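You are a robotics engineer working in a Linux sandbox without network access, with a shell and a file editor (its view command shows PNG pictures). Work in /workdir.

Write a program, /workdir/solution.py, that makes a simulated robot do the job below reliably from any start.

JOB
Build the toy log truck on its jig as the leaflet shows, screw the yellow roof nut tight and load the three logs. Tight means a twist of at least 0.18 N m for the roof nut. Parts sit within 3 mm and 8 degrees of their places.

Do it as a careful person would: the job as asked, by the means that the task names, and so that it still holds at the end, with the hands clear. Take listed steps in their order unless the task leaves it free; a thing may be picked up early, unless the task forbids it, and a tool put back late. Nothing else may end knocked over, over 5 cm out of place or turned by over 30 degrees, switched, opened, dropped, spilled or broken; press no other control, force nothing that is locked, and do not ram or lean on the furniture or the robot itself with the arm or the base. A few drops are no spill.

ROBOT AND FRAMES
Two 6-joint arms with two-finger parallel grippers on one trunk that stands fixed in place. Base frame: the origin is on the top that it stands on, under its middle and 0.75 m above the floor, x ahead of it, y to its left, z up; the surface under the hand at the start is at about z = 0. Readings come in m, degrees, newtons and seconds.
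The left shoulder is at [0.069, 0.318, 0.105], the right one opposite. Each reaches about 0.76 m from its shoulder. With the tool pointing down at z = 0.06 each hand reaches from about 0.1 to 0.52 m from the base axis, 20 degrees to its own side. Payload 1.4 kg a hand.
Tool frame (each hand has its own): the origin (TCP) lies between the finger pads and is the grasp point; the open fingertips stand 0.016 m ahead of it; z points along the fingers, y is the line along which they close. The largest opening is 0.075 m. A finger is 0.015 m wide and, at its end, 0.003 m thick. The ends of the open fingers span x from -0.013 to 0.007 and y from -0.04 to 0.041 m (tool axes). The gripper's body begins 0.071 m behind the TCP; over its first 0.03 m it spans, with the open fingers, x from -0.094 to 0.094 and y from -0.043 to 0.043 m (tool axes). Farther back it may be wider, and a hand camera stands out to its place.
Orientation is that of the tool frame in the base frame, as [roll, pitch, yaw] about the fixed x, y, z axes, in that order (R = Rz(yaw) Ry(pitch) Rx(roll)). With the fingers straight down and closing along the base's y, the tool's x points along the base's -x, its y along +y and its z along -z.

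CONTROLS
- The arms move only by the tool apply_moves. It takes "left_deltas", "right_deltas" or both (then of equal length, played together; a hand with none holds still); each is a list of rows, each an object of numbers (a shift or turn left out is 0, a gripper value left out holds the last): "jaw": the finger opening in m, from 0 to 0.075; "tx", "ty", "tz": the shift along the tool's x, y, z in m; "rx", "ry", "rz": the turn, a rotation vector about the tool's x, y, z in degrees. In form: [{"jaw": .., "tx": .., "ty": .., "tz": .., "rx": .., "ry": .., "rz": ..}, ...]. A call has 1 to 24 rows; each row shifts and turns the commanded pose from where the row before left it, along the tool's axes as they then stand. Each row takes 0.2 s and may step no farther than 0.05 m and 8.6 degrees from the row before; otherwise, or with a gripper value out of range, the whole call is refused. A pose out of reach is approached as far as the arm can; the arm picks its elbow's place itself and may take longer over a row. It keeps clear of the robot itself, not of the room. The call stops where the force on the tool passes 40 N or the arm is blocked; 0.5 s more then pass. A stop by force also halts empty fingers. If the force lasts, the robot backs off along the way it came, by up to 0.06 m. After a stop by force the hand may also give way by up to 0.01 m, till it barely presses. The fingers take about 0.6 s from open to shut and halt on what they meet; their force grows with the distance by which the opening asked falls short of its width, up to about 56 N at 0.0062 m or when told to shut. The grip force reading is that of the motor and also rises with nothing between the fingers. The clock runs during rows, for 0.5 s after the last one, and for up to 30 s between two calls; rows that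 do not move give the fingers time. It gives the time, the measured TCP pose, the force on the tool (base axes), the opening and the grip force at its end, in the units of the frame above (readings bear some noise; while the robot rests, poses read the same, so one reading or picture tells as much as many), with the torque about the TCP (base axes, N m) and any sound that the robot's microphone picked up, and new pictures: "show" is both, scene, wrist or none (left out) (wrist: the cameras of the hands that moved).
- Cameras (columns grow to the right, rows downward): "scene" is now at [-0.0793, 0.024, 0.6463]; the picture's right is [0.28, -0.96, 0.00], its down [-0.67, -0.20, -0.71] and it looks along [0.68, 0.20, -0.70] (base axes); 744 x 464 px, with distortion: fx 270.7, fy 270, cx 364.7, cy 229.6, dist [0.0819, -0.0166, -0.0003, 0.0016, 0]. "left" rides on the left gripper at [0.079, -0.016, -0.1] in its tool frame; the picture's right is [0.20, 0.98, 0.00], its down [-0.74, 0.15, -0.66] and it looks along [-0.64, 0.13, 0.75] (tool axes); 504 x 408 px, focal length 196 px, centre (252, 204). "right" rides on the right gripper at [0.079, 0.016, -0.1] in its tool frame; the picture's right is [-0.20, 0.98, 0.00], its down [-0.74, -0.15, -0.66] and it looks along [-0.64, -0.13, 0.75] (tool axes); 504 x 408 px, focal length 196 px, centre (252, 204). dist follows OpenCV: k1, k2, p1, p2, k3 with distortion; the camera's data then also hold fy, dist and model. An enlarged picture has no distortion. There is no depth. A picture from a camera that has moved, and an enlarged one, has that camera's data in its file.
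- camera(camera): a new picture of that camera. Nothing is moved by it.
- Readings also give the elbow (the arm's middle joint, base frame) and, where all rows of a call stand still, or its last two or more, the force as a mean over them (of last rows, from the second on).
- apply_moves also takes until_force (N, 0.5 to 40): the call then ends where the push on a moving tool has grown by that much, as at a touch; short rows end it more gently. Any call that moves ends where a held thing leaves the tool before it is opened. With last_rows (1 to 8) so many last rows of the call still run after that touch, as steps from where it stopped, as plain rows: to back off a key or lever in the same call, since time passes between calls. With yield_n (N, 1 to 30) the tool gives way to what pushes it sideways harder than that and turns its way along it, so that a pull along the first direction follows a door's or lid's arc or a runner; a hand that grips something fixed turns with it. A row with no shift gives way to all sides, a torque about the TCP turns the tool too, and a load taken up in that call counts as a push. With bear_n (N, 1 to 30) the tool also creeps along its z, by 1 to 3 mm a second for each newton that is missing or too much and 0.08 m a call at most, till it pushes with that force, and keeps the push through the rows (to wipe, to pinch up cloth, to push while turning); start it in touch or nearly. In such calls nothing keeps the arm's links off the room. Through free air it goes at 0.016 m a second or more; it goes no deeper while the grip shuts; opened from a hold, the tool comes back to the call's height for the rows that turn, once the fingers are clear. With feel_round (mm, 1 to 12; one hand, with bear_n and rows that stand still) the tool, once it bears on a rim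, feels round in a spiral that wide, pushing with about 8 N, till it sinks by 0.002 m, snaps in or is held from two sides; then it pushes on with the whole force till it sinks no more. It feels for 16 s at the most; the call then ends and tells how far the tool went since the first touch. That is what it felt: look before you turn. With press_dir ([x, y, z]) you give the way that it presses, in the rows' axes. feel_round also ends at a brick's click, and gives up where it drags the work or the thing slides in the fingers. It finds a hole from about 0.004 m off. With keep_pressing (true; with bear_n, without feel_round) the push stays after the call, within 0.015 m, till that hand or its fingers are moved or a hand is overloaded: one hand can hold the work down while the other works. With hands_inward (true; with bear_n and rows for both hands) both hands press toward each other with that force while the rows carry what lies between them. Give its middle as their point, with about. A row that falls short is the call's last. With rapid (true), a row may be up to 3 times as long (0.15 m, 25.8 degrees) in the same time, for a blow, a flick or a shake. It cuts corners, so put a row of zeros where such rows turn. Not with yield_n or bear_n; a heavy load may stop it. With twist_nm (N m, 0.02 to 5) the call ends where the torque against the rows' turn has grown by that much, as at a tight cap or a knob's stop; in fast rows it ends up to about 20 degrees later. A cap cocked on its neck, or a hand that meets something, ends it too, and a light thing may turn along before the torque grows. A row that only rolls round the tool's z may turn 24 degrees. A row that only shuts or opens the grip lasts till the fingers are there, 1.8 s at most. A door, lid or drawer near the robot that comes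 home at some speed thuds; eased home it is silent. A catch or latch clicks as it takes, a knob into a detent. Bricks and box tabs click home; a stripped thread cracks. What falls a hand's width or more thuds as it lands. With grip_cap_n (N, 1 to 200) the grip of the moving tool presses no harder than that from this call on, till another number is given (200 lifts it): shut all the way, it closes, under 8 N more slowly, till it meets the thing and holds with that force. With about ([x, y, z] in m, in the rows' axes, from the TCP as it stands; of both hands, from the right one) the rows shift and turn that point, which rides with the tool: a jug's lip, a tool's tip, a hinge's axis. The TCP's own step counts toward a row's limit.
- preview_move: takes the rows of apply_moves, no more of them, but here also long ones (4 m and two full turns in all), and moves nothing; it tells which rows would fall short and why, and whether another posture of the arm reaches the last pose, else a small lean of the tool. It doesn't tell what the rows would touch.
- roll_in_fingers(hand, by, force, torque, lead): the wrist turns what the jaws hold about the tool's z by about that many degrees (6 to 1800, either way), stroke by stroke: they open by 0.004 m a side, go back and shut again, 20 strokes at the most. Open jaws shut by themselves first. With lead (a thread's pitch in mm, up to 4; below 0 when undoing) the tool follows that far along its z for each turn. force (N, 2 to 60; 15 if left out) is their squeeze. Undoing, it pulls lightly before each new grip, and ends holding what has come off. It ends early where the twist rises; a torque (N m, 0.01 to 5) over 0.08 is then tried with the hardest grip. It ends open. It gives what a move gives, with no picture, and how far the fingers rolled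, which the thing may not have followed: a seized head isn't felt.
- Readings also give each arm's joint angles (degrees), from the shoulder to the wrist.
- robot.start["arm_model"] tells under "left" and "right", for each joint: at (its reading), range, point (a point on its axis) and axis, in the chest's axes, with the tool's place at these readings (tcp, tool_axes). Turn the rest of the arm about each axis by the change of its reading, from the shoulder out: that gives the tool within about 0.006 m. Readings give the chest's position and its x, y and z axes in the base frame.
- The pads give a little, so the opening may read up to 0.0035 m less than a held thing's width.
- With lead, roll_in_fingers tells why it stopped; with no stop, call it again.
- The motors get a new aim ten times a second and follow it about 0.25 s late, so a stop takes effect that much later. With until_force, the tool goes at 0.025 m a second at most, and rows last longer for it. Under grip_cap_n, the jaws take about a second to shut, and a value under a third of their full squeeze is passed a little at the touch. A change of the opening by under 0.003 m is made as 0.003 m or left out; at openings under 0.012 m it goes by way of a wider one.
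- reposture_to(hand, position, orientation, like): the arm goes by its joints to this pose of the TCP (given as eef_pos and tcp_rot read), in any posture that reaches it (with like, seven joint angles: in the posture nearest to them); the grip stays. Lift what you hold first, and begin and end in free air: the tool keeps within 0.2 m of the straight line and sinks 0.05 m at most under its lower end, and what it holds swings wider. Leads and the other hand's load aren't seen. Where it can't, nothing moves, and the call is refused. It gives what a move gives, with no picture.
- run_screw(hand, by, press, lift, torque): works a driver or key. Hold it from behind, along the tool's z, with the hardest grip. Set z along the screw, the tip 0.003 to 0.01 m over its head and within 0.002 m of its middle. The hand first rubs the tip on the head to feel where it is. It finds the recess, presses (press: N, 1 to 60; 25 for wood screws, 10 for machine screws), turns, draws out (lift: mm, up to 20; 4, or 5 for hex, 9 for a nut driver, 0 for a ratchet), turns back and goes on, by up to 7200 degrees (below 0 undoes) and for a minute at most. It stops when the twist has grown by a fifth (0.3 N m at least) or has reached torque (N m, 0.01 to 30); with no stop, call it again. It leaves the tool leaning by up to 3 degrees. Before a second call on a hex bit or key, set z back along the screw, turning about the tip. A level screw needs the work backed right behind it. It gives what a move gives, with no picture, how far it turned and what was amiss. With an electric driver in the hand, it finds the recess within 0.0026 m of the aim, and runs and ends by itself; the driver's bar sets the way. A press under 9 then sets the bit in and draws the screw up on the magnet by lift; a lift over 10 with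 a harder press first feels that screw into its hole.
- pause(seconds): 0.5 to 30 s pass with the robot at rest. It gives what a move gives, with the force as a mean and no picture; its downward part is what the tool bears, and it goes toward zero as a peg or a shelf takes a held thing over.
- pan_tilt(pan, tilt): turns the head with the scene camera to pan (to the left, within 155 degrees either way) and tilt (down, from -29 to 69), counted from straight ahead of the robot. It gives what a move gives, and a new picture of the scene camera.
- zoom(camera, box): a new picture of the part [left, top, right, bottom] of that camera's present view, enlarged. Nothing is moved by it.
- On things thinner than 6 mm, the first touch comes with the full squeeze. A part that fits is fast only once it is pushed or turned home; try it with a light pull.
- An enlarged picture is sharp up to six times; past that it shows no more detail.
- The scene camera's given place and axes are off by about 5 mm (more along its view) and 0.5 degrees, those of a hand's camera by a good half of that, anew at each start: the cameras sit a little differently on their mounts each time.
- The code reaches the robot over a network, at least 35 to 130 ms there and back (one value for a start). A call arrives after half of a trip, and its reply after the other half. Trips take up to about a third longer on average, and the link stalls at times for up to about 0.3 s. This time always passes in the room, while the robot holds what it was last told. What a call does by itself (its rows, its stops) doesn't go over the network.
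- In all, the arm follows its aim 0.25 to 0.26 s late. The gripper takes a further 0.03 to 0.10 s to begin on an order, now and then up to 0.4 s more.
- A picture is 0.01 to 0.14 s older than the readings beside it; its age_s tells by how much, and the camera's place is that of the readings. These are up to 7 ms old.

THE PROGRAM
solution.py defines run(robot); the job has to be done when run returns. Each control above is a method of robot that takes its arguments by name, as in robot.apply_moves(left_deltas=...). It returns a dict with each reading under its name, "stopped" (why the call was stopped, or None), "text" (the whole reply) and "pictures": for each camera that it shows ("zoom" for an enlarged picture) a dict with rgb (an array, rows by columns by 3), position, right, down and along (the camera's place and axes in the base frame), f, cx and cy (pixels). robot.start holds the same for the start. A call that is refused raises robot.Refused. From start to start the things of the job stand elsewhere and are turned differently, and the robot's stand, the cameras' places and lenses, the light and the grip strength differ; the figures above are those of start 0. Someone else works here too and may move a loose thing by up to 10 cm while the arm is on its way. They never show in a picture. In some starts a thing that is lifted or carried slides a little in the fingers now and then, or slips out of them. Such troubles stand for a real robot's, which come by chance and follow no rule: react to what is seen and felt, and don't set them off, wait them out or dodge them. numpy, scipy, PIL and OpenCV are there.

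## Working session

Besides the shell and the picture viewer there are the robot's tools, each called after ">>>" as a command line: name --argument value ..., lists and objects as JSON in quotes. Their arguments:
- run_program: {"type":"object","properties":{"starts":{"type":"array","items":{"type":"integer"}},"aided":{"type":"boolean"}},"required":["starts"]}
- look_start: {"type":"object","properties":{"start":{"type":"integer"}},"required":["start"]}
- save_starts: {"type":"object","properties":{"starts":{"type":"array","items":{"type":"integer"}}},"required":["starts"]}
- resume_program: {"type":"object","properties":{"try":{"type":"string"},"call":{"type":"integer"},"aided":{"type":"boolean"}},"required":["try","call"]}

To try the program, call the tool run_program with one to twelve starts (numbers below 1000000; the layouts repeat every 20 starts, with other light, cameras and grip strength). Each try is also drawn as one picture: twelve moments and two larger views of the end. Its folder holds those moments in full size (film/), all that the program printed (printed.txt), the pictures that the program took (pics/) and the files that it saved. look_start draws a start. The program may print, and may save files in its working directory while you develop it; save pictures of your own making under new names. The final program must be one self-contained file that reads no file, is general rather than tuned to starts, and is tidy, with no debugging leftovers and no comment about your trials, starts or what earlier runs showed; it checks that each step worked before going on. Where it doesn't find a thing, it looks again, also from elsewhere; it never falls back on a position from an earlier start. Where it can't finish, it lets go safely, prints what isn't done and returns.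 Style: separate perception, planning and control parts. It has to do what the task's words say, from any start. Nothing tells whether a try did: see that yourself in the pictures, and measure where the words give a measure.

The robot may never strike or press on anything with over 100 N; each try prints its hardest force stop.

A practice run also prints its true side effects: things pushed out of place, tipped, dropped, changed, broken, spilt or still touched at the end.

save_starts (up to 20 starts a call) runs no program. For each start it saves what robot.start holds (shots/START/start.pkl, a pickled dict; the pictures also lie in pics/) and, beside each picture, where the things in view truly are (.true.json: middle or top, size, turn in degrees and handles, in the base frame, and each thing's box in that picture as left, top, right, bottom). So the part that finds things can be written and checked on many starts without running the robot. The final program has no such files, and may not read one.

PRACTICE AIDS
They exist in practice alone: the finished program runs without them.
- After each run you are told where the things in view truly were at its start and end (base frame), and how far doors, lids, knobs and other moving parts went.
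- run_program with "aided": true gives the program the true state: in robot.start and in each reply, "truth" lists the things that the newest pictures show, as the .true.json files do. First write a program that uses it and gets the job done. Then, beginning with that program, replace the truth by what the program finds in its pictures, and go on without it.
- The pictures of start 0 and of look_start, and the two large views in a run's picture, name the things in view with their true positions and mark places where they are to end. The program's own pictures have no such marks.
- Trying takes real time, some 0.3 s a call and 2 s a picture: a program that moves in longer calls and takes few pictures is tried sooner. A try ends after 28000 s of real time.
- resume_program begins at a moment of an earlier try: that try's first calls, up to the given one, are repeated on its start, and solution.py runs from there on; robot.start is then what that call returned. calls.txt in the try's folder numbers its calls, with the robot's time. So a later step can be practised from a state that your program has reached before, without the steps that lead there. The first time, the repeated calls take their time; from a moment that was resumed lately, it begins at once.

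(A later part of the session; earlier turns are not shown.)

View /workdir/tmp/m.png

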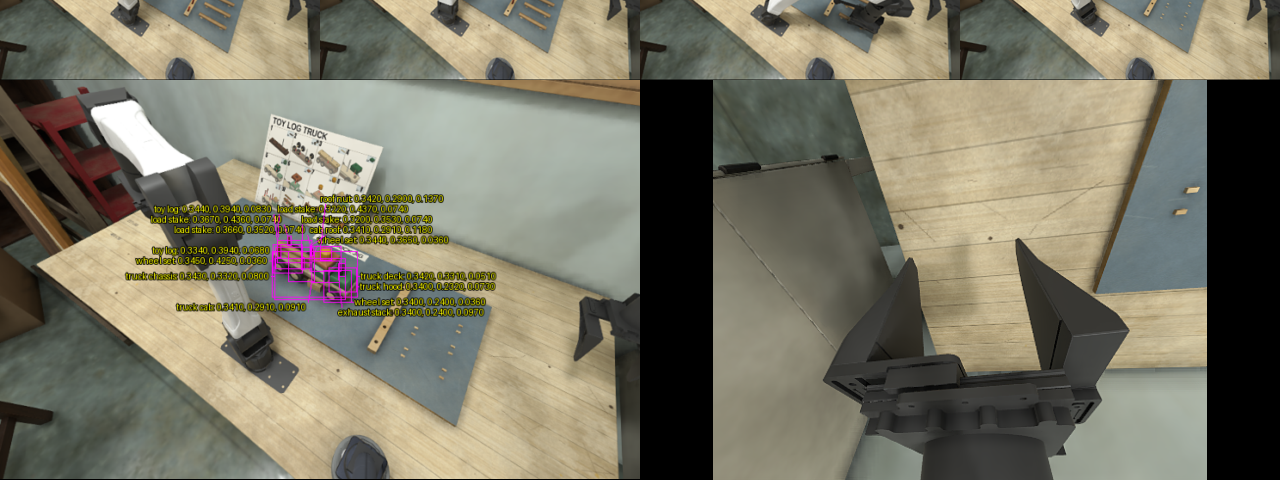

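```bash
cd /workdir; ls; wc -l src/*; cat build.sh; diff -r src backup/src_038 && echo same
```

```text
backup
build.sh
pics
runs
shots
solution.py
src
start0
tmp
   123 src/a_geometry.py
   184 src/b_shapes.py
   300 src/c_edges.py
   288 src/d_parts.py
   107 src/e_detect.py
    92 src/f_kinematics.py
   227 src/g_belief.py
   233 src/h_eyes.py
   330 src/i_planner.py
   106 src/j_arm.py
   495 src/k_job.py
  2485 total
#!/bin/sh
# ./build.sh            -> final solution.py ;  ./build.sh tmp/x.py ... -> with dev hooks appended
cd /workdir && cat src/*.py "$@" > tmp/candidate.py && (cd tmp && python -c "import runpy; runpy.run_path('candidate.py')['run']") && cp tmp/candidate.py solution.py && wc -l solution.py
same
```

```bash
cd /workdir; cat src/k_job.py
```

```text
# ======================================================================================================
# Control: the job
# ======================================================================================================

KINDS = (CHASSIS, RACK, CAB, DECK, WHEELS, HOOD, ROOF, NUT, STACK, STAKE, LOG)
LOOKOUTS = ((75, 0.33), (-45, 0.38), (5, 0.34))
HOVER, ENTRY, PRESS = 3 * MM, 7 * MM, 4 * MM
SWAYS = np.array([1.5, 2.0, 2.5, 3.0]) * MM
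NUDGED = spread((0.4, 0.4, 0.02), (0.02, 0.02, 0.2))
SNUG, TIGHT = 0.12, 0.4
MOST_ATTEMPTS = 12


class Builder:
    def __init__(self, robot):
        self.bench = Bench(robot.start)
        self.belief, self.hand = self.bench.belief, self.bench.hand
        self.eyes, self.planner, self.arm = Eyes(robot, self.bench), Planner(self.bench), Arm(robot, self.bench)
        self.seated, self.askew, self.grasp, self.striving = {}, [], None, None

    # ---- Getting about and finding things ----

    def travel(self, pose):
        self.arm.follow(self.planner.route(pose))

    def back_off(self, height):
        self.arm.follow(self.planner.way_up(np.clip(0.22 - self.hand.pose[2, 3], 0, height)))

    def go_to_lookout(self, azimuth, reach, height=0.21, lean=20):
        place = self.bench.kinematics.base * (1, 1, 0) + rotation(Z * azimuth * DEG) @ (reach, 0, height)
        self.travel(frame(place, tool_axes(azimuth * DEG, lean * DEG)))

    def get_to_know_the_bench(self):
        eyes = self.eyes
        for lookout in LOOKOUTS:
            self.go_to_lookout(*lookout)
            if self.bench.one(MAT) is None:
                if not eyes.find_mat():
                    continue
                eyes.find_leaflet()
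            eyes.survey(KINDS)
            eyes.take_bearings()
        if self.bench.one(CHASSIS) is None:
            raise Mishap("the chassis is not to be seen")
        self.go_to_lookout(0, 0.25, 0.185, 10)
        eyes.take_bearings()
        for opening in (0.025, 0.075):
            self.arm.jaw(opening)
            eyes.calibrate_mount()

    def keep_track(self):
        """Looks for all that is missing or has ceased to show in its place; what is nowhere else may just be hidden."""
        bench = self.bench
        doubtful = [thing for kind in KINDS[1:] for thing in bench.loose(kind) if thing.missed]
        for thing in doubtful:
            bench.forget(thing)
        if any(bench.lacks(kind) for kind in KINDS):
            self.eyes.survey(KINDS)
        for thing in doubtful:
            if bench.lacks(thing.kind) and self.eyes.is_free(thing.kind, thing.world()):
                bench.things.append(thing)

    def pick_out(self, seat):
        """The loose part at a seat, else the nearest of those that failed least, unless a close look belies it."""
        def rank(thing):
            failures = sum(np.linalg.norm(pose[:3, 3] - thing.middle()) < 45 * MM for pose in self.bench.shunned)
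            return not self.is_near(thing, seat, 30 * MM), failures, np.linalg.norm(thing.middle() - self.bench.kinematics.base)

        for _ in range(seat.kind.count + 2):
            thing = min(self.bench.loose(seat.kind), default=None, key=rank)
            if thing is None or self.eyes.examine("scene", thing):
                break
        return thing if thing in self.bench.things else None

    def find(self, seat):
        """A loose part for a seat; it is searched for if none is known."""
        self.keep_track()
        for lookout in LOOKOUTS:
            if thing := self.pick_out(seat):
                return thing
            self.go_to_lookout(*lookout)
            self.eyes.survey([seat.kind])
            if not self.bench.loose(seat.kind) and (view := self.eyes.take_bearings()):
                self.eyes.adopt([view], seat.kind, 0.5, any_way=True)
        if thing := self.pick_out(seat):
            return thing
        raise Mishap(f"no loose {seat.kind.name} is to be seen")

    def look_down_on(self, point):
        x, y, _ = point - self.bench.kinematics.base
        self.go_to_lookout(np.arctan2(y, x) / DEG, np.clip(np.hypot(x, y) - 0.03, 0.22, 0.42))
        self.eyes.take_bearings()

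    # ---- Taking ----

    def watch_loose(self, thing, points=None):
        """Measures a loose thing from close by, and forgets it if it is gone."""
        self.eyes.watch(thing, [self.eyes.picture("left", points)])
        if thing.missed:
            self.bench.forget(thing)
            raise Mishap(f"the {thing.kind.name} is no longer where it was")

    def take(self, thing, transfer):
        arm, hand, grasp = self.arm, self.hand, transfer.grasp
        planned, tool = thing.world(), thing.world() @ grasp.tool

        def above(height):
            return self.within_reach(raised(thing.kind.twin(thing.world(), planned) @ grasp.tool, height))

        self.striving = tool
        arm.jaw(grasp.opening(transfer.room))
        self.travel(above(LIFT))
        self.eyes.watch(thing, [self.eyes.picture("left")])
        found = self.eyes.examine("left", thing)
        length, angle = distance(above(0), tool)
        if not found or length > 10 * MM or angle > 10 * DEG:
            raise Mishap(f"the {thing.kind.name} lies otherwise than it seemed")
        arm.settle(above(LIFT), 2 * MM)
        for height, points in ((11 * MM, None), (0, thing.surroundings())):
            if arm.lower(above(height), 15 * MM, 5 * MM) > 5 * MM:
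                raise Mishap(f"the fingers met something on their way to the {thing.kind.name}")
            self.watch_loose(thing, points)
        arm.settle(above(0), MM, 2)
        held = inverse(hand.pose) @ thing.kind.twin(thing.world(), planned)
        self.grip(thing, grasp)
        point = transform(held, grasp.point)
        square_up = rotation_between(held[:3, :3] @ grasp.tool[:3, 1], Y)
        held = frame(point * (1, 0, 1), square_up) @ frame(-point) @ held
        if thing.kind in (WHEELS, LOG):
            self.bench.chocks.append((thing.shape, thing.world()))
        self.bench.put_in_hand(thing, held, spread((0.6, 0.3, 0.6), (0.6, 1.2, 0.6)))
        self.grasp = grasp
        arm.follow([self.within_reach(raised(hand.pose, height)) for height in (LIFT / 2, LIFT)])
        self.watch_held(thing)
        self.check_hold(thing)

    def within_reach(self, pose, pivot=None):
        return self.planner.leaned(pose, pose[:3, 3] if pivot is None else pivot, 2 * DEG)

    def grips(self, grasp):
        return -4.5 * MM < self.bench.opening - grasp.width < 2.5 * MM

    def grip(self, thing, grasp):
        self.arm.jaw(0)
        if not self.grips(grasp):
            raise Mishap(f"the fingers did not close on the {thing.kind.name}")

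    def watch_held(self, thing, seat=None, height=0.0):
        """Measures the held thing, and if it is at some height above a seat, also the part that it goes onto."""
        if not self.grips(self.grasp):
            raise Mishap(f"the {thing.kind.name} slipped")
        views, others = [self.eyes.picture("left")], ()
        if seat is not None:
            spot, others = self.bench.seat_pose(seat)[:3, 3] + Z * (height + 8 * MM), [self.bench.one(seat.base)]
            views += [self.eyes.picture("left", corners(spot, 0.022)), self.eyes.picture("scene", corners(spot, 0.05))]
        fits = [fit for fit in self.eyes.watch(thing, views, *others) if fit.count > 30]
        thing.missed = bool(fits) and max(fit.support for fit in fits) < 0.3
        if thing.missed:
            raise Mishap(f"the {thing.kind.name} is no longer between the fingers as it was")

    def check_hold(self, thing):
        """Has the way planned anew if the thing no longer lies between the pads as was planned."""
        length, angle = distance(self.grasp.slid(thing).tool, self.grasp.tool)
        if length > 5 * MM or angle > 7 * DEG:
            self.grasp = self.grasp.slid(thing)
            raise Mishap(f"the {thing.kind.name} slid in the fingers")

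    # ---- Leaving ----

    def hand_over(self, thing, seat, transfer, height):
        """The hand pose that has the held thing at a height above its seat."""
        goal = raised(thing.kind.twin(self.bench.seat_pose(seat), transfer.hand @ thing.pose), height)
        return self.within_reach(goal @ inverse(thing.pose), goal[:3, 3])

    def off_seat(self, thing, seat, point=None):
        """The step from a seat to where a thing is, in the axes of the seat's base, about its middle or another point."""
        local = frame(thing.shape.middle if point is None else point)
        step = difference(thing.world() @ local, thing.kind.twin(self.bench.seat_pose(seat), thing.world()) @ local)
        return (step.reshape(2, 3) @ self.bench.one(seat.base).world()[:3, :3]).ravel()

    def is_near(self, thing, seat, radius):
        return np.linalg.norm(self.off_seat(thing, seat)[:3]) < radius

    def height_over(self, thing, seat):
        return self.off_seat(thing, seat, np.multiply(seat.lead, MM))[2]

    def watch_seat(self, thing, seat, height):
        self.belief.loosen(self.bench.one(CHASSIS), NUDGED)
        self.belief.shake(self.hand, 0.12 * DEG)
        self.watch_held(thing, seat, height)

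    def line_up(self, thing, seat, transfer, height):
        for _ in range(4):
            self.check_hold(thing)
            self.arm.settle(self.hand_over(thing, seat, transfer, height), tries=2)
            self.watch_seat(thing, seat, height)
            miss = difference(self.hand_over(thing, seat, transfer, height), self.hand.pose)
            if np.linalg.norm(miss[:2]) < MM and np.linalg.norm(miss[3:]) < DEG:
                break

    def pass_gate(self, thing, seat, transfer, gate):
        """Lines the thing up just above a height where it must enter, and eases it in; a miss is allowed for next time."""
        allowance = np.zeros(3)
        for attempt, sway in enumerate(SWAYS):
            self.line_up(thing, seat, transfer, gate + HOVER)
            goal = self.hand_over(thing, seat, transfer, gate - ENTRY - attempt * 1.5 * MM)
            self.arm.wiggle(shifted(goal, allowance), sway)
            self.watch_seat(thing, seat, gate - ENTRY)
            if self.height_over(thing, seat) < gate - 4.2 * MM:
                return
            miss = difference(self.hand.pose, self.hand_over(thing, seat, transfer, gate))[:3] * (1, 1, 0)
            allowance = np.clip(allowance - miss / 2, -2 * MM, 2 * MM)
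            self.arm.follow([raised(self.hand.pose, gate + HOVER - self.off_seat(thing, seat)[2])])
        raise Mishap(f"the {seat.name} does not go in")

    def slide_down(self, thing, seat, transfer, height, tolerance):
        """Lowers a thing that has entered, looking now and then; where it is held up it is wiggled.

        The last few millimetres are left to its weight if they do not come with one wiggle.
        """
        sways, sway = iter(SWAYS), 0
        while (remaining := self.height_over(thing, seat) - height) > tolerance:
            stage = height + max(remaining - 25 * MM, 0)
            goal = self.hand_over(thing, seat, transfer, stage or -PRESS)
            if sway:
                self.check_hold(thing)
                self.arm.wiggle(goal, sway)
                tolerance = max(tolerance, 3.5 * MM)
            else:
                self.arm.lower(goal, 13 * MM, 2 * PRESS)
            self.watch_seat(thing, seat, stage)
            held_up = self.height_over(thing, seat) - stage > tolerance
            sway = next(sways, None) if held_up else 0
            if sway is None:
                raise Mishap(f"the {seat.name} sticks on its way down")

    def part_with(self, thing, parent):
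        """From now on the held thing is taken to rest on another, or on the bench if that is None."""
        pose = thing.world() if parent is None else inverse(parent.world()) @ thing.world()
        self.belief.reset(thing, pose, parent, spread(1, 1))
        self.grasp = None

    def open_fingers(self, room=LEAVING_ROOM):
        self.arm.jaw(round(min(self.bench.opening + MM + 2 * room, 0.075), 3))

    def let_go(self):
        self.arm.ease(self.hand.pose)
        self.open_fingers()
        self.back_off(35 * MM)

    def put_on_seat(self, thing, seat, transfer):
        gates = [gate * MM for gate in seat.gates]
        self.travel(self.hand_over(thing, seat, transfer, gates[0] + 10 * MM))
        self.watch_seat(thing, seat, gates[0] + 10 * MM)
        if seat.screwed:
            return self.start_thread(thing, seat, transfer, gates[0])
        for gate in gates:
            if gate < gates[0]:
                self.slide_down(thing, seat, transfer, gate + HOVER + 2 * MM, 4 * MM)
            self.pass_gate(thing, seat, transfer, gate)
        if seat.drop:
            self.slide_down(thing, seat, transfer, seat.drop * MM + HOVER, 2.5 * MM)
            self.line_up(thing, seat, transfer, seat.drop * MM)
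        else:
            self.slide_down(thing, seat, transfer, 0.0, 1.3 * MM)
        self.part_with(thing, self.bench.one(CHASSIS))
        self.let_go()

    def put_on_mat(self, thing, transfer):
        def above(height):
            goal = raised(thing.kind.twin(transfer.destination, transfer.hand @ thing.pose), height)
            return self.within_reach(goal @ inverse(thing.pose))

        self.travel(above(LIFT))
        for height, stride, give in ((10 * MM, 10 * MM, 4 * MM), (-1.5 * MM, 3 * MM, 2 * MM)):
            self.eyes.watch(thing, [self.eyes.picture("left")])
            self.arm.lower(above(height), stride, give)
        self.part_with(thing, None)
        self.let_go()
        self.bench.forget(thing)

    def sits(self, thing, seat, rise=0.0):
        """Whether a thing that was let go is on its seat, or up to `rise` above it; if not it counts as loose."""
        chassis = self.bench.one(CHASSIS)
        nominal = inverse(chassis.world()) @ thing.kind.twin(self.bench.seat_pose(seat), thing.world())
        self.belief.loosen(chassis, NUDGED)
        self.belief.reset(thing, raised(nominal, rise / 2), chassis, spread((1.2, 1.2, 1.2 + rise / 3 / MM), 1.2))
        views = (("left", None), ("left", thing.surroundings()), ("scene", thing.surroundings()))
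        support = max(self.eyes.look(camera, points, [thing])[thing].support for camera, points in views)
        miss = self.off_seat(thing, seat)
        height = np.clip(miss[2], 0, rise)
        if support < CONFIRMED or np.linalg.norm(miss[:3] - Z * height) > 2.8 * MM or np.linalg.norm(miss[3:]) > 6 * DEG:
            self.belief.reset(thing, thing.world(), None, spread(2, 2))
            thing.missed = support < CONFIRMED
            return False
        level = raised(nudged(nominal, difference(thing.pose, nominal) * (1, 1, 0, 0, 0, 1)), height)
        self.belief.reset(thing, level, chassis, spread((0.4, 0.4, 0.2), (0.2, 0.2, 0.4)))
        return True

    # ---- The nut ----

    def start_thread(self, nut, seat, transfer, gate):
        """Sets the nut on the post's tip and screws it on from there."""
        self.line_up(nut, seat, transfer, gate + HOVER)
        self.arm.lower(self.hand_over(nut, seat, transfer, gate - PRESS), 3 * MM, PRESS)
        self.watch_seat(nut, seat, gate)
        height = self.height_over(nut, seat)
        if height > gate + 1.5 * MM or np.linalg.norm(self.off_seat(nut, seat)[:2]) > 4 * MM:
            raise Mishap(f"the {seat.name} is not on the post")
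        self.part_with(nut, self.bench.one(CHASSIS))
        self.belief.reset(nut, raised(seat.pose, height), nut.parent, spread((0.2, 0.2, 0.6), 0.2))
        self.screw_down(nut, seat, transfer)

    def return_to_nut(self, nut, seat):
        """Takes hold of a nut that is already on the thread, and screws it on from there."""
        grip = self.planner.grip_in_place(nut, seat)
        self.arm.jaw(grip.grasp.opening(4.5 * MM))
        self.travel(self.within_reach(raised(self.hand_at_nut(nut, grip), 25 * MM)))
        self.watch_nut(nut)
        self.arm.lower(self.hand_at_nut(nut, grip), 15 * MM, 5 * MM)
        self.arm.settle(self.hand_at_nut(nut, grip))
        self.grip(nut, grip.grasp)
        self.screw_down(nut, seat, grip)

    def hand_at_nut(self, nut, grip, angle=0.0):
        return turned_about(shifted(grip.hand, nut.world()[:3, 3] - grip.destination[:3, 3]), nut.middle(), Z * angle)

    def watch_nut(self, nut):
        self.belief.loosen(self.bench.one(CHASSIS), NUDGED)
        self.belief.loosen(nut, spread((0, 0, 0.5), 0))
        self.belief.shake(self.hand, 0.12 * DEG)
        for camera in ("left", "scene"):
            self.eyes.look(camera, corners(nut.middle(), 0.045), [nut], 3)

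    def turn_round_nut(self, nut, grip, goal, stride, sink=0.0, **options):
        """Turns the hand about the post to an angle: the angle that it gets to."""
        def angle():
            return difference(self.hand.pose, self.hand_at_nut(nut, grip))[5]

        angles = np.linspace(angle(), goal, int(abs(goal - angle()) / stride) + 2)[1:]
        self.arm.follow([raised(self.hand_at_nut(nut, grip, angle), -sink) for angle in angles], smooth=False, **options)
        return angle()

    def screw_down(self, nut, seat, grip):
        """Turns the gripped nut stroke by stroke till it is snug on the roof, and then tightens it."""
        arm, snug, lobe = self.arm, False, 2 * np.pi / NUT_LOBES
        for _ in range(24):
            last, first = self.planner.stroke(self.hand_at_nut(nut, grip), nut.middle())
            if snug:
                while arm.twist() < TIGHT and angle > last + 4 * DEG:
                    self.turn_round_nut(nut, grip, angle := angle - 4 * DEG, np.inf, free=False)
                if arm.twist() >= TIGHT:
                    return self.let_go()
            else:
                stride = (8 if self.height_over(nut, seat) > 2.5 * MM else 4) * DEG
                angle = self.turn_round_nut(nut, grip, last, stride, MM, free=False, twist_nm=SNUG)
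                stopped = arm.reply["stopped"]
                self.watch_nut(nut)
                snug = stopped and self.height_over(nut, seat) < 1.5 * MM
            arm.jaw(grip.grasp.opening(4.5 * MM))
            angle += (first - angle) // lobe * lobe
            self.turn_round_nut(nut, grip, angle, 8 * DEG)
            self.watch_nut(nut)
            arm.settle(self.hand_at_nut(nut, grip, angle), MM, 2)
            self.grip(nut, grip.grasp)
        raise Mishap(f"the {seat.name} does not get tight")

    # ---- The steps ----

    def plan(self, thing, seat):
        """The next hop of a part. If there is none the part may have been seen wrongly, and is looked at from above."""
        try:
            return self.planner.transfer(thing, seat, self.grasp)
        except Mishap:
            if self.grasp is None:
                self.striving, thing.missed = thing.world(), True
                self.look_down_on(thing.middle())
                if self.eyes.examine("left", thing) and thing.missed:
                    self.bench.forget(thing)
            raise

    def install(self, seat):
        """Brings a part to its seat, or one hop nearer."""
        thing = self.bench.one(seat.kind)
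        if seat.screwed and thing and thing.parent is self.bench.one(CHASSIS):
            self.return_to_nut(thing, seat)
        else:
            thing = self.bench.held() or self.find(seat)
            if thing.parent is None and self.is_near(thing, seat, 12 * MM) and self.claim(thing, seat):
                return
            transfer = self.plan(thing, seat)
            if self.grasp is None:
                self.take(thing, transfer)
            self.striving = transfer.hand
            if not transfer.direct:
                return self.put_on_mat(thing, transfer)
            self.put_on_seat(thing, seat, transfer)
        if not self.sits(thing, seat):
            raise Mishap(f"the {seat.name} does not sit in its place")
        self.seated[seat] = thing

    def claim(self, thing, seat):
        """Whether a part that was not put down as planned is on its seat anyway; a nut may be anywhere on its thread."""
        sits = self.sits(thing, seat, seat.screwed * (seat.gates[0] + 1) * MM)
        if sits and not seat.screwed:
            self.seated[seat] = thing
        return sits

    def recover(self, seat, keep_hold):
        """Gets the hand out into free air after a mishap; a part that it still holds is kept or set down on the mat."""
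        thing, clear = self.bench.held(), (seat.gates[0] + 10) * MM
        if thing is None:
            self.open_fingers()
            return self.back_off(LIFT)
        at_seat = np.linalg.norm(self.off_seat(thing, seat)[:2]) < 15 * MM and self.height_over(thing, seat) < clear + 5 * MM
        self.arm.jaw(0)
        if self.bench.opening < 3 * MM:
            self.part_with(thing, None)
            self.back_off(LIFT)
            return self.claim(thing, seat) if at_seat else self.bench.forget(thing)
        if at_seat:
            self.travel(self.hand_over(thing, seat, Transfer(self.grasp, self.hand.pose, None, True), clear))
        if thing.missed or not (keep_hold and self.grips(self.grasp)):
            self.put_on_mat(thing, self.planner.setting_down(thing, self.grasp))

    def complete(self, seat):
        """Tries a step till it has worked or has been tried too often, shunning the hand poses at which it failed."""
        self.bench.shunned.clear()
        for attempt in range(1, MOST_ATTEMPTS + 1):
            try:
                self.striving = self.hand.pose
                self.install(seat)
            except Mishap as mishap:
                print(f"{seat.name}: {mishap}")
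                self.bench.shunned.append(self.striving)
                try:
                    self.recover(seat, keep_hold=attempt % 3 and attempt < MOST_ATTEMPTS)
                except Mishap as second:
                    print(f"{seat.name}: {second}")
            if seat in self.seated:
                return
        self.make_do(seat)

    def make_do(self, seat):
        """A log that lies a little askew and cannot be taken up again does not hold up the rest."""
        near = [thing for thing in self.bench.loose(seat.kind) if self.is_near(thing, seat, 12 * MM)]
        if not (seat.drop and near):
            raise Mishap(f"the {seat.name} could not be put in its place")
        self.part_with(near[0], self.bench.one(CHASSIS))
        self.seated[seat] = near[0]
        self.askew.append(seat)

    def inspect(self):
        """Looks the truck over from above and from the side; a part that shows in neither no longer counts as seated."""
        chassis, parts = self.bench.one(CHASSIS), self.seated.values()
        self.look_down_on(chassis.middle())
        for thing in parts:
            self.belief.loosen(thing, spread(1.5, 1.5))
        views = [self.eyes.look("left", chassis.surroundings(), parts)]
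        self.go_to_lookout(*LOOKOUTS[0])
        views.append(self.eyes.look("scene", chassis.surroundings(), parts))
        for seat, thing in list(self.seated.items()):
            supports = [fits[thing].support for fits in views if fits[thing].count > 25]
            if supports and max(supports) < 0.2:
                self.bench.forget(self.seated.pop(seat))

    def build(self, steps):
        self.get_to_know_the_bench()
        for _ in range(2):
            for seat in steps:
                if seat not in self.seated:
                    self.complete(seat)
            self.inspect()
            if len(self.seated) == len(steps):
                return

    def withdraw(self):
        """Sets down whatever is still held, and lifts the hand clear."""
        thing = self.bench.held()
        if thing is not None:
            self.put_on_mat(thing, self.planner.setting_down(thing, self.grasp))
        self.back_off(LIFT)


def run(robot):
    builder, steps = Builder(robot), leaflet_steps()
    for action in (lambda: builder.build(steps), builder.withdraw):
        try:
            action()
        except Exception as trouble:
            print(f"Stopped: {trouble}")
    undone = [seat.name for seat in steps if seat not in builder.seated or seat in builder.askew]
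    print(f"Not done: {', '.join(undone)}." if undone else "The truck is built, its roof nut is tight and the logs are loaded.")
```

```bash
cd /workdir; cat tmp/t_off.py; ls runs | tail -15; ls runs/038_start52 | head -20
```

```text
import sys,glob,re,collections,numpy as np
D=collections.defaultdict(list)
for f in glob.glob(f'/workdir/runs/{sys.argv[1]}*/log.txt'):
    for m in re.finditer(r'CHECK True (.*?) (\[.*\])',open(f).read()): D[re.sub(r'(rear|middle|front) |stake \d',lambda m:'stake' if 'stake' in m.group(0) else '',m.group(1))].append(eval(m.group(2)))
for k,v in D.items():
    v=np.array(v); print(f'{k:14} n{len(v)} mean',v.mean(0)[[0,1,2,5]].round(1),'max',np.abs(v).max(0)[[0,1,2,5]].round(1))
036_start48
036_start52
036_start53
036_start54
036_start57
038_start52
038_start62
038_start63
038_start67
038_start68
038_start72
038_start73
038_start75
038_start77
038_start78
calls.txt
film
film.png
log.pkl
log.txt
pics
printed.txt
solution.py
state_112.bin
state_166.bin
state_228.bin
state_276.bin
state_31.bin
state_361.bin
state_401.bin
state_627.bin
state_644.bin
state_655.bin
state_667.bin
state_70.bin
```

```bash
cd /workdir; cat src/d_parts.py
```

```text
# ======================================================================================================
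# The kit: each part's x points to the truck's front and its z up; round parts lie along their z
# ======================================================================================================

MAT_SIZE, MAT_TOP, JIG_HEIGHT, RACK_TOP = (350.0, 920.0), 11.0, 14.0, 12.0
GROOVES = (-93.0, -33.0, 92.0)
POST_X, POST_TOP, PEG_X, PEG_TOP = 42.0, 109.0, 112.0, 48.0
CHASSIS_TOP, AXLE_HEIGHT = 18.0, 11.0
DECK_X, DECK_TOP, LOAD_X, STAKE_DEPTH = 1.0, 16.0, -63.0, 13.4
STAKE_HOLES = [(x, y) for x in (-21.0, -105.0) for y in (22.8, -22.8)]
HOOD_SOCKET_X, HOOD_HOLE_X, HOOD_TOP = 12.0, -7.8, 28.4
CAB_SHOULDER, BOSS_TOP, ROOF_TOP, STACK_PEG = 52.0, 64.1, 15.0, 12.0
HOLE, UNDERCUT, NUT_LOBES = 4.3, 1.7, 12


def mat_shape():
    x, y = np.outer(MAT_SIZE, (-0.5, 0.5))
    return Shape().solid(block(x, y, (0, MAT_TOP)), "mat", edges=False).marking(rectangle(x, y, MAT_TOP), Z, "mat")


def leaflet_shape():
    sheet = [(x, y, z) for x, z in ((0, 0), (151, 262), (190, 0)) for y in (-210, 210)]
    return Shape().solid(sheet, "white", edges=False).marking([sheet[i] for i in (0, 1, 3, 2)], (-0.87, 0, 0.5), "white")


def rack_shape():
    return Shape().solid(block((-125, 125), (-11, 11), (0, RACK_TOP)), "pine")


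def jig_shape():
    """The blocks round the chassis, in the chassis's frame."""
    shape, heights = Shape(), (-JIG_HEIGHT, 11)
    for way in (-1, 1):
        shape.solid(block((7, 52), (30 * way, 38 * way), heights), "pine")
        shape.solid(block((126 * way, 134 * way), (-21, 21), heights), "pine")
    return shape


def chassis_shape():
    shape, sides = Shape(), (-28, 28)
    ends = [-124] + [x + side * 4.33 for x in GROOVES for side in (-1, 1)] + [124]
    for span in zip(ends[::2], ends[1::2]):
        shape.solid(block(span, sides, (0, CHASSIS_TOP), 2), "brown")
    shape.solid(block((-123, 123), sides, (0, 7)), "brown", edges=False)
    for x in GROOVES:
        shape.marking(rectangle((x - 4.33, x + 4.33), sides, 7), Z, "brown")
    shape.solid(turned([(3.9, CHASSIS_TOP), (3.9, POST_TOP - 1.2), (2.7, POST_TOP)], POST_X), "steel")
    return shape.solid(block((PEG_X - 6, PEG_X + 6), (-6, 6), (CHASSIS_TOP, PEG_TOP), 1.6), "brown")


def deck_shape():
    shape = Shape().solid(block((-129, 129), (-30, 30), (UNDERCUT, DECK_TOP)), "wood")
    shape.marking(square(6.35, DECK_TOP, PEG_X - DECK_X), Z, "wood")
    for x, y in STAKE_HOLES + [(POST_X - DECK_X, 0)]:
        shape.marking(circle(HOLE, DECK_TOP, x, y), Z, "wood")
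    return shape


def hood_shape():
    side = [(-29.1, 23, UNDERCUT), (29.1, 23, UNDERCUT), (29.1, 23, 20.2), (25.6, 23, 24.5), (-29.1, 23, 24.5),
            (-25.2, 19, HOOD_TOP), (22.5, 19, HOOD_TOP)]
    shape = Shape().solid([(x, way * y, z) for x, y, z in side for way in (-1, 1)], "glossy green", crease=60)
    shape.marking(circle(HOLE, HOOD_TOP, HOOD_HOLE_X), Z, "glossy green")
    lamps_and_grille = [circle(3.7, 29.9, y, 14.1, 16) for y in (-16.6, 16.6)] + [rectangle((-11.1, 11.1), (4.9, 19.2), 29.3)]
    for patch in lamps_and_grille:
        shape.marking(np.roll(patch, 1, 1), X, "glossy green")
    return shape


def cab_shape():
    shape = Shape().solid(block((-27, 27), (-27, 27), (2, CAB_SHOULDER)), "glossy green")
    shape.solid(block((-8.9, 8.9), (-8.9, 8.9), (CAB_SHOULDER, BOSS_TOP), 1.7), "wood")
    shape.marking(circle(HOLE, BOSS_TOP), Z, "wood")
    window = [(27.2, y, z) for y, z, _ in rectangle((-19.2, 19.2), (27.9, 46.4), 0)]
    for quarters in range(4):
        shape.marking(quarter_turn(window, quarters), quarter_turn(X, quarters), "glossy green")
    return shape


def roof_shape():
    shape = Shape().solid(block((-28.8, 28.8), (-28.8, 28.8), (UNDERCUT, ROOF_TOP), 1.4), "glossy orange", crease=50)
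    return shape.marking(square(9.35, ROOF_TOP), Z, "glossy orange")


def nut_shape():
    shape = Shape(0.5).solid(turned([(14.5, 0), (14.5, 17.8), (11, 20.4), (5.5, 22)]), "shaded yellow", crease=60)
    return shape.marking(circle(6.3, 0), -Z, "shaded yellow")


def stack_shape():
    shape = Shape().solid(turned([(2.3, 0), (3.9, 2), (3.9, STACK_PEG)]), "glossy black")
    shape.solid(turned([(7, STACK_PEG), (7, 34)]), "glossy black")
    shape.solid(turned([(7, 34), (9.5, 40), (9.5, 44)]), "glossy black")
    shape.keep_edges(~np.isclose(shape.points[shape.pairs, 2], 34 * MM).all(1))
    return shape


def stake_shape():
    return Shape().solid(turned([(2.5, 0), (3.95, 2.3), (3.95, 53.7), (2.5, 56)]), "glossy red")


def log_shape():
    return Shape().solid(turned([(8, -62), (9, -61), (9, 61), (8, 62)]), "log")


def wheels_shape():
    shape = Shape().solid(turned([(3.95, -31.1), (3.95, 31.1)]), "wood")
    for way in (-1, 1):
        tyre = [(20.6, 31.1 * way), (23.9, 34.1 * way), (23.9, 43.1 * way), (20.6, 46.1 * way)]
        shape.solid(turned(tyre, corners=48), "black").marking(circle(13.1, 46.3 * way), way * Z, "black")
    return shape


@dataclass(eq=False)
class Rest:
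    """A way to lie on a level surface; it looks the same again after a turn by `period` degrees.

    Let go while it leans by up to `forgives` degrees, the thing still falls into this rest.
    """
    axes: np.ndarray
    height: float
    period: float = 360
    forgives: float = 0
    rarity: float = 0.0

    def pose(self, x, y, level, yaw):
        return frame((x, y, level + self.height * MM), rotation(Z * yaw) @ self.axes)


@dataclass(eq=False)
class Grip:
    """Where the pads can close: a point in millimetres, the direction of closing, and the width there.

    The fingers may come from any side, unless `along` gives their direction. A thing that can roll
    between the pads is taken `inset` millimetres farther from their edge.
    """
    point: tuple
    closing: np.ndarray
    width: float
    cost: float = 0.0
    along: np.ndarray = None
    inset: float = 0.0


@dataclass(eq=False)
class Kind:
    """A sort of thing. It is spotted by its main paint, which covers the solids `spotted`."""
    name: str
    shape: Shape
    paint: str
    rests: list
    grips: list = field(default_factory=list)
    count: int = 1
    symmetries: list = field(default_factory=lambda: [np.eye(4)])
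    spotted: slice = field(default_factory=lambda: slice(None))

    def __post_init__(self):
        for rest in self.rests[1:]:
            rest.rarity = 0.08

    def twin(self, pose, like):
        """Of the poses in which the thing looks as it does at `pose`, the one turned most like another."""
        twin = max((pose @ symmetry for symmetry in self.symmetries), key=lambda twin: np.sum((twin * like)[:3, :3]))
        if len(self.symmetries) >= ROUND:
            twin[:3, :3] = rotation_between(like[:3, 2], twin[:3, 2]) @ like[:3, :3]
        return twin


def spins(count, flip_height=None):
    """Turns about z, and if asked the same again end over end."""
    turns = [turn(Z, 2 * np.pi * step / count) for step in range(count)]
    if flip_height is not None:
        turns += [spin @ frame((0, 0, 2 * flip_height * MM), FLIPPED) for spin in turns]
    return turns


ROUND = 36
UPRIGHT, FLIPPED = np.eye(3), rotation(X * np.pi)
ON_SIDE = {way: rotation(axis * np.pi / 2) for way, axis in {"+y": -X, "-y": X, "+x": Y, "-x": -Y}.items()}

TABLE = Shape().solid(block((-100, 800), (-600, 1100), (-20, 0)), "wood")
TRUNK = Shape().solid(block((-200, 20), (-60, 60), (0, 600)), "white")
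MAT = Kind("mat", mat_shape(), "mat", [Rest(UPRIGHT, 0, 180)])
LEAFLET = Kind("leaflet", leaflet_shape(), "white", [Rest(UPRIGHT, -MAT_TOP)])
RACK = Kind("stake rack", rack_shape(), "pine", [Rest(UPRIGHT, 0, 180)], symmetries=spins(2))
CHASSIS = Kind("chassis", chassis_shape(), "brown", [Rest(UPRIGHT, JIG_HEIGHT)], spotted=slice(4))
JIG = Kind("jig", jig_shape(), "pine", [])
WHEELS = Kind("wheel set", wheels_shape(), "black", [Rest(ON_SIDE["+x"], 24, 180, 30), Rest(UPRIGHT, 46, 0)],
              [Grip((15, 0, 38.6), Z, 15, along=-X), Grip((0, 0, 38.6), Y, 47.8, 1.5)], 3, spins(ROUND, 0), slice(1, 2))
DECK = Kind("deck", deck_shape(), "wood", [Rest(UPRIGHT, 0)],
            [Grip((x, 0, 9), Y, 60, abs(x) / 20) for x in (0, 5, 10, 16)])
HOOD = Kind("hood", hood_shape(), "green",
            [Rest(UPRIGHT, 0, 360, 30), *(Rest(ON_SIDE[side], 23 if "y" in side else 29) for side in ON_SIDE)],
            [Grip((0, 0, 15), Y, 46), Grip((0, 0, 13), X, 58.2, 0.3)])
CAB = Kind("cab", cab_shape(), "green", [Rest(UPRIGHT, 0, 90, 30), Rest(ON_SIDE["+x"], 27)],
           [Grip((0, 0, 42), Y, 54), Grip((0, 0, 32), Y, 54, 0.2)], 1, spins(4), slice(1))
ROOF = Kind("roof", roof_shape(), "orange", [Rest(UPRIGHT, 0, 90, 30)],
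            [Grip((x, 0, 10.5), Y, 57.6, x / 20) for x in (0, 10, 19)], 1, spins(4))
NUT = Kind("roof nut", nut_shape(), "yellow", [Rest(UPRIGHT, 0, 0, 30), Rest(ON_SIDE["+x"], 14.5)],
           [Grip((0, 0, 10), Y, 29, inset=3)], 1, spins(ROUND))
STACK = Kind("exhaust stack", stack_shape(), "black",
             [Rest(UPRIGHT, 0, 0), Rest(rotation(Y * 83 * DEG), 4, 360, 30), Rest(FLIPPED, 44, 0)],
             [Grip((0, 0, 42), Y, 19), Grip((0, 0, 25), Y, 14)], 1, spins(ROUND))
STAKE = Kind("stake", stake_shape(), "red", [Rest(UPRIGHT, 0, 0), Rest(ON_SIDE["+x"], 4, 180)],
             [Grip((0, 0, 46), Y, 7.9), Grip((0, 0, 36), Y, 7.9, 0.3),
              *(Grip((-aside, 0, 46), Y, 7.9, 1.5, rotation(Y * slant * DEG) @ X) for slant, aside in ((30, 3.6), (40, 4.3)))],
             4, spins(ROUND, 28))
LOG = Kind("log", log_shape(), "log", [Rest(ON_SIDE["+x"], 9, 180)],
           [Grip((0, 0, z), Y, 18, z / 20) for z in (0, 10, 20)], 3, spins(ROUND, 0))


@dataclass(eq=False)
class Seat:
    """A part's place on the truck, as a pose in the frame of the part `base`.

    On its way down the part must be in line at the heights `gates`, and it is let go at the height `drop`.
    Its point `lead` is the one that is held up if it misses.
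    """
    name: str
    kind: Kind
    base: Kind
    place: tuple
    gates: tuple
    axes: np.ndarray = field(default_factory=lambda: UPRIGHT)
    drop: float = 0.0
    lead: tuple = (0, 0, 0)
    screwed: bool = False

    @property
    def pose(self):
        return frame(np.multiply(self.place, MM), self.axes)


def leaflet_steps():
    """The seats in the leaflet's order; the chassis already lies in the jig."""
    deck_top = CHASSIS_TOP + DECK_TOP
    roof_top = deck_top + CAB_SHOULDER + ROOF_TOP
    return [
        *(Seat(f"{which} wheel set", WHEELS, CHASSIS, (x, 0, AXLE_HEIGHT), (11,), ON_SIDE["+y"])
          for which, x in zip(("rear", "middle", "front"), GROOVES)),
        Seat("deck", DECK, CHASSIS, (DECK_X, 0, CHASSIS_TOP), (POST_TOP - CHASSIS_TOP, PEG_TOP - CHASSIS_TOP),
             lead=(PEG_X - DECK_X, 0, 0)),
        Seat("hood", HOOD, CHASSIS, (PEG_X - HOOD_SOCKET_X, 0, deck_top), (PEG_TOP - deck_top,)),
        Seat("cab", CAB, CHASSIS, (POST_X, 0, deck_top), (POST_TOP - deck_top, HOOD_TOP)),
        Seat("roof", ROOF, CAB, (0, 0, CAB_SHOULDER), (BOSS_TOP - CAB_SHOULDER,)),
        Seat("roof nut", NUT, CHASSIS, (POST_X, 0, roof_top), (POST_TOP - roof_top,), screwed=True),
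        Seat("exhaust stack", STACK, HOOD, (HOOD_HOLE_X, 0, HOOD_TOP - STACK_PEG), (STACK_PEG,)),
        *(Seat(f"stake {number}", STAKE, DECK, (x, y, DECK_TOP - STAKE_DEPTH), (STAKE_DEPTH,))
          for number, (x, y) in enumerate(STAKE_HOLES, 1)),
        *(Seat(f"log {number}", LOG, DECK, (LOAD_X, y, DECK_TOP + z), (49 - z,), ON_SIDE["+x"], drop)
          for number, (y, z, drop) in enumerate(((9.2, 9, 2), (-9.2, 9, 14), (0, 24.5, 3)), 1)),
    ]


def finger_points(opening, way, rings):
    """Corners of a finger's cross-sections, each (z, least x, most x, inner y, outer y)."""
    return [(x, way * (y + opening / MM / 2), z) for z, x0, x1, y0, y1 in rings for x in (x0, x1) for y in (y0, y1)]


FINGER = ((13.5, -2.7, 7.8, -0.4, 3.0), (-4.0, -20.5, 7.8, 0.45, 4.6), (-40.0, -50.6, 7.8, 2.2, 18.9))
FINGER_ENVELOPE = ((16, -7, 8, 0, 3.2), (-6, -28, 8, 0.5, 5.6), (-30, -50, 8, 1.6, 16), (-50, -68, 8, 2.5, 25),
                   (-78, -94, 10, 2.5, 25))


def finger_shape(opening):
    """The fingers' outline as the hand camera sees it, in the tool frame."""
    shape = Shape()
    for way, first in itertools.product((-1, 1), range(len(FINGER) - 1)):
        shape.solid(finger_points(opening, way, FINGER[first:first + 2]), "black", crease=180)
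    heights = shape.points[shape.pairs, 2]
    shape.keep_edges((np.ptp(heights, axis=1) > 0) | (heights[:, 0] > 0))
    return shape


@lru_cache(maxsize=None)
def hand_shape(opening, with_camera=True):
    """The room that the whole hand takes, in the tool frame."""
    shape = Shape()
    for way, first in itertools.product((-1, 1), range(len(FINGER_ENVELOPE) - 1)):
        shape.solid(finger_points(opening, way, FINGER_ENVELOPE[first:first + 2]), "black")
    shape.solid(block((-94, 10), (-46, 46), (-92, -65)), "black")
    shape.solid(turned([(32, -92), (32, -200)], -44.5, corners=8), "black")
    if with_camera:
        shape.solid(block((-20, 70), (-21, 0), (-122, -96)), "black")
        shape.solid(block((64, 98), (-30, -2), (-120, -84)), "black")
    return shape
```

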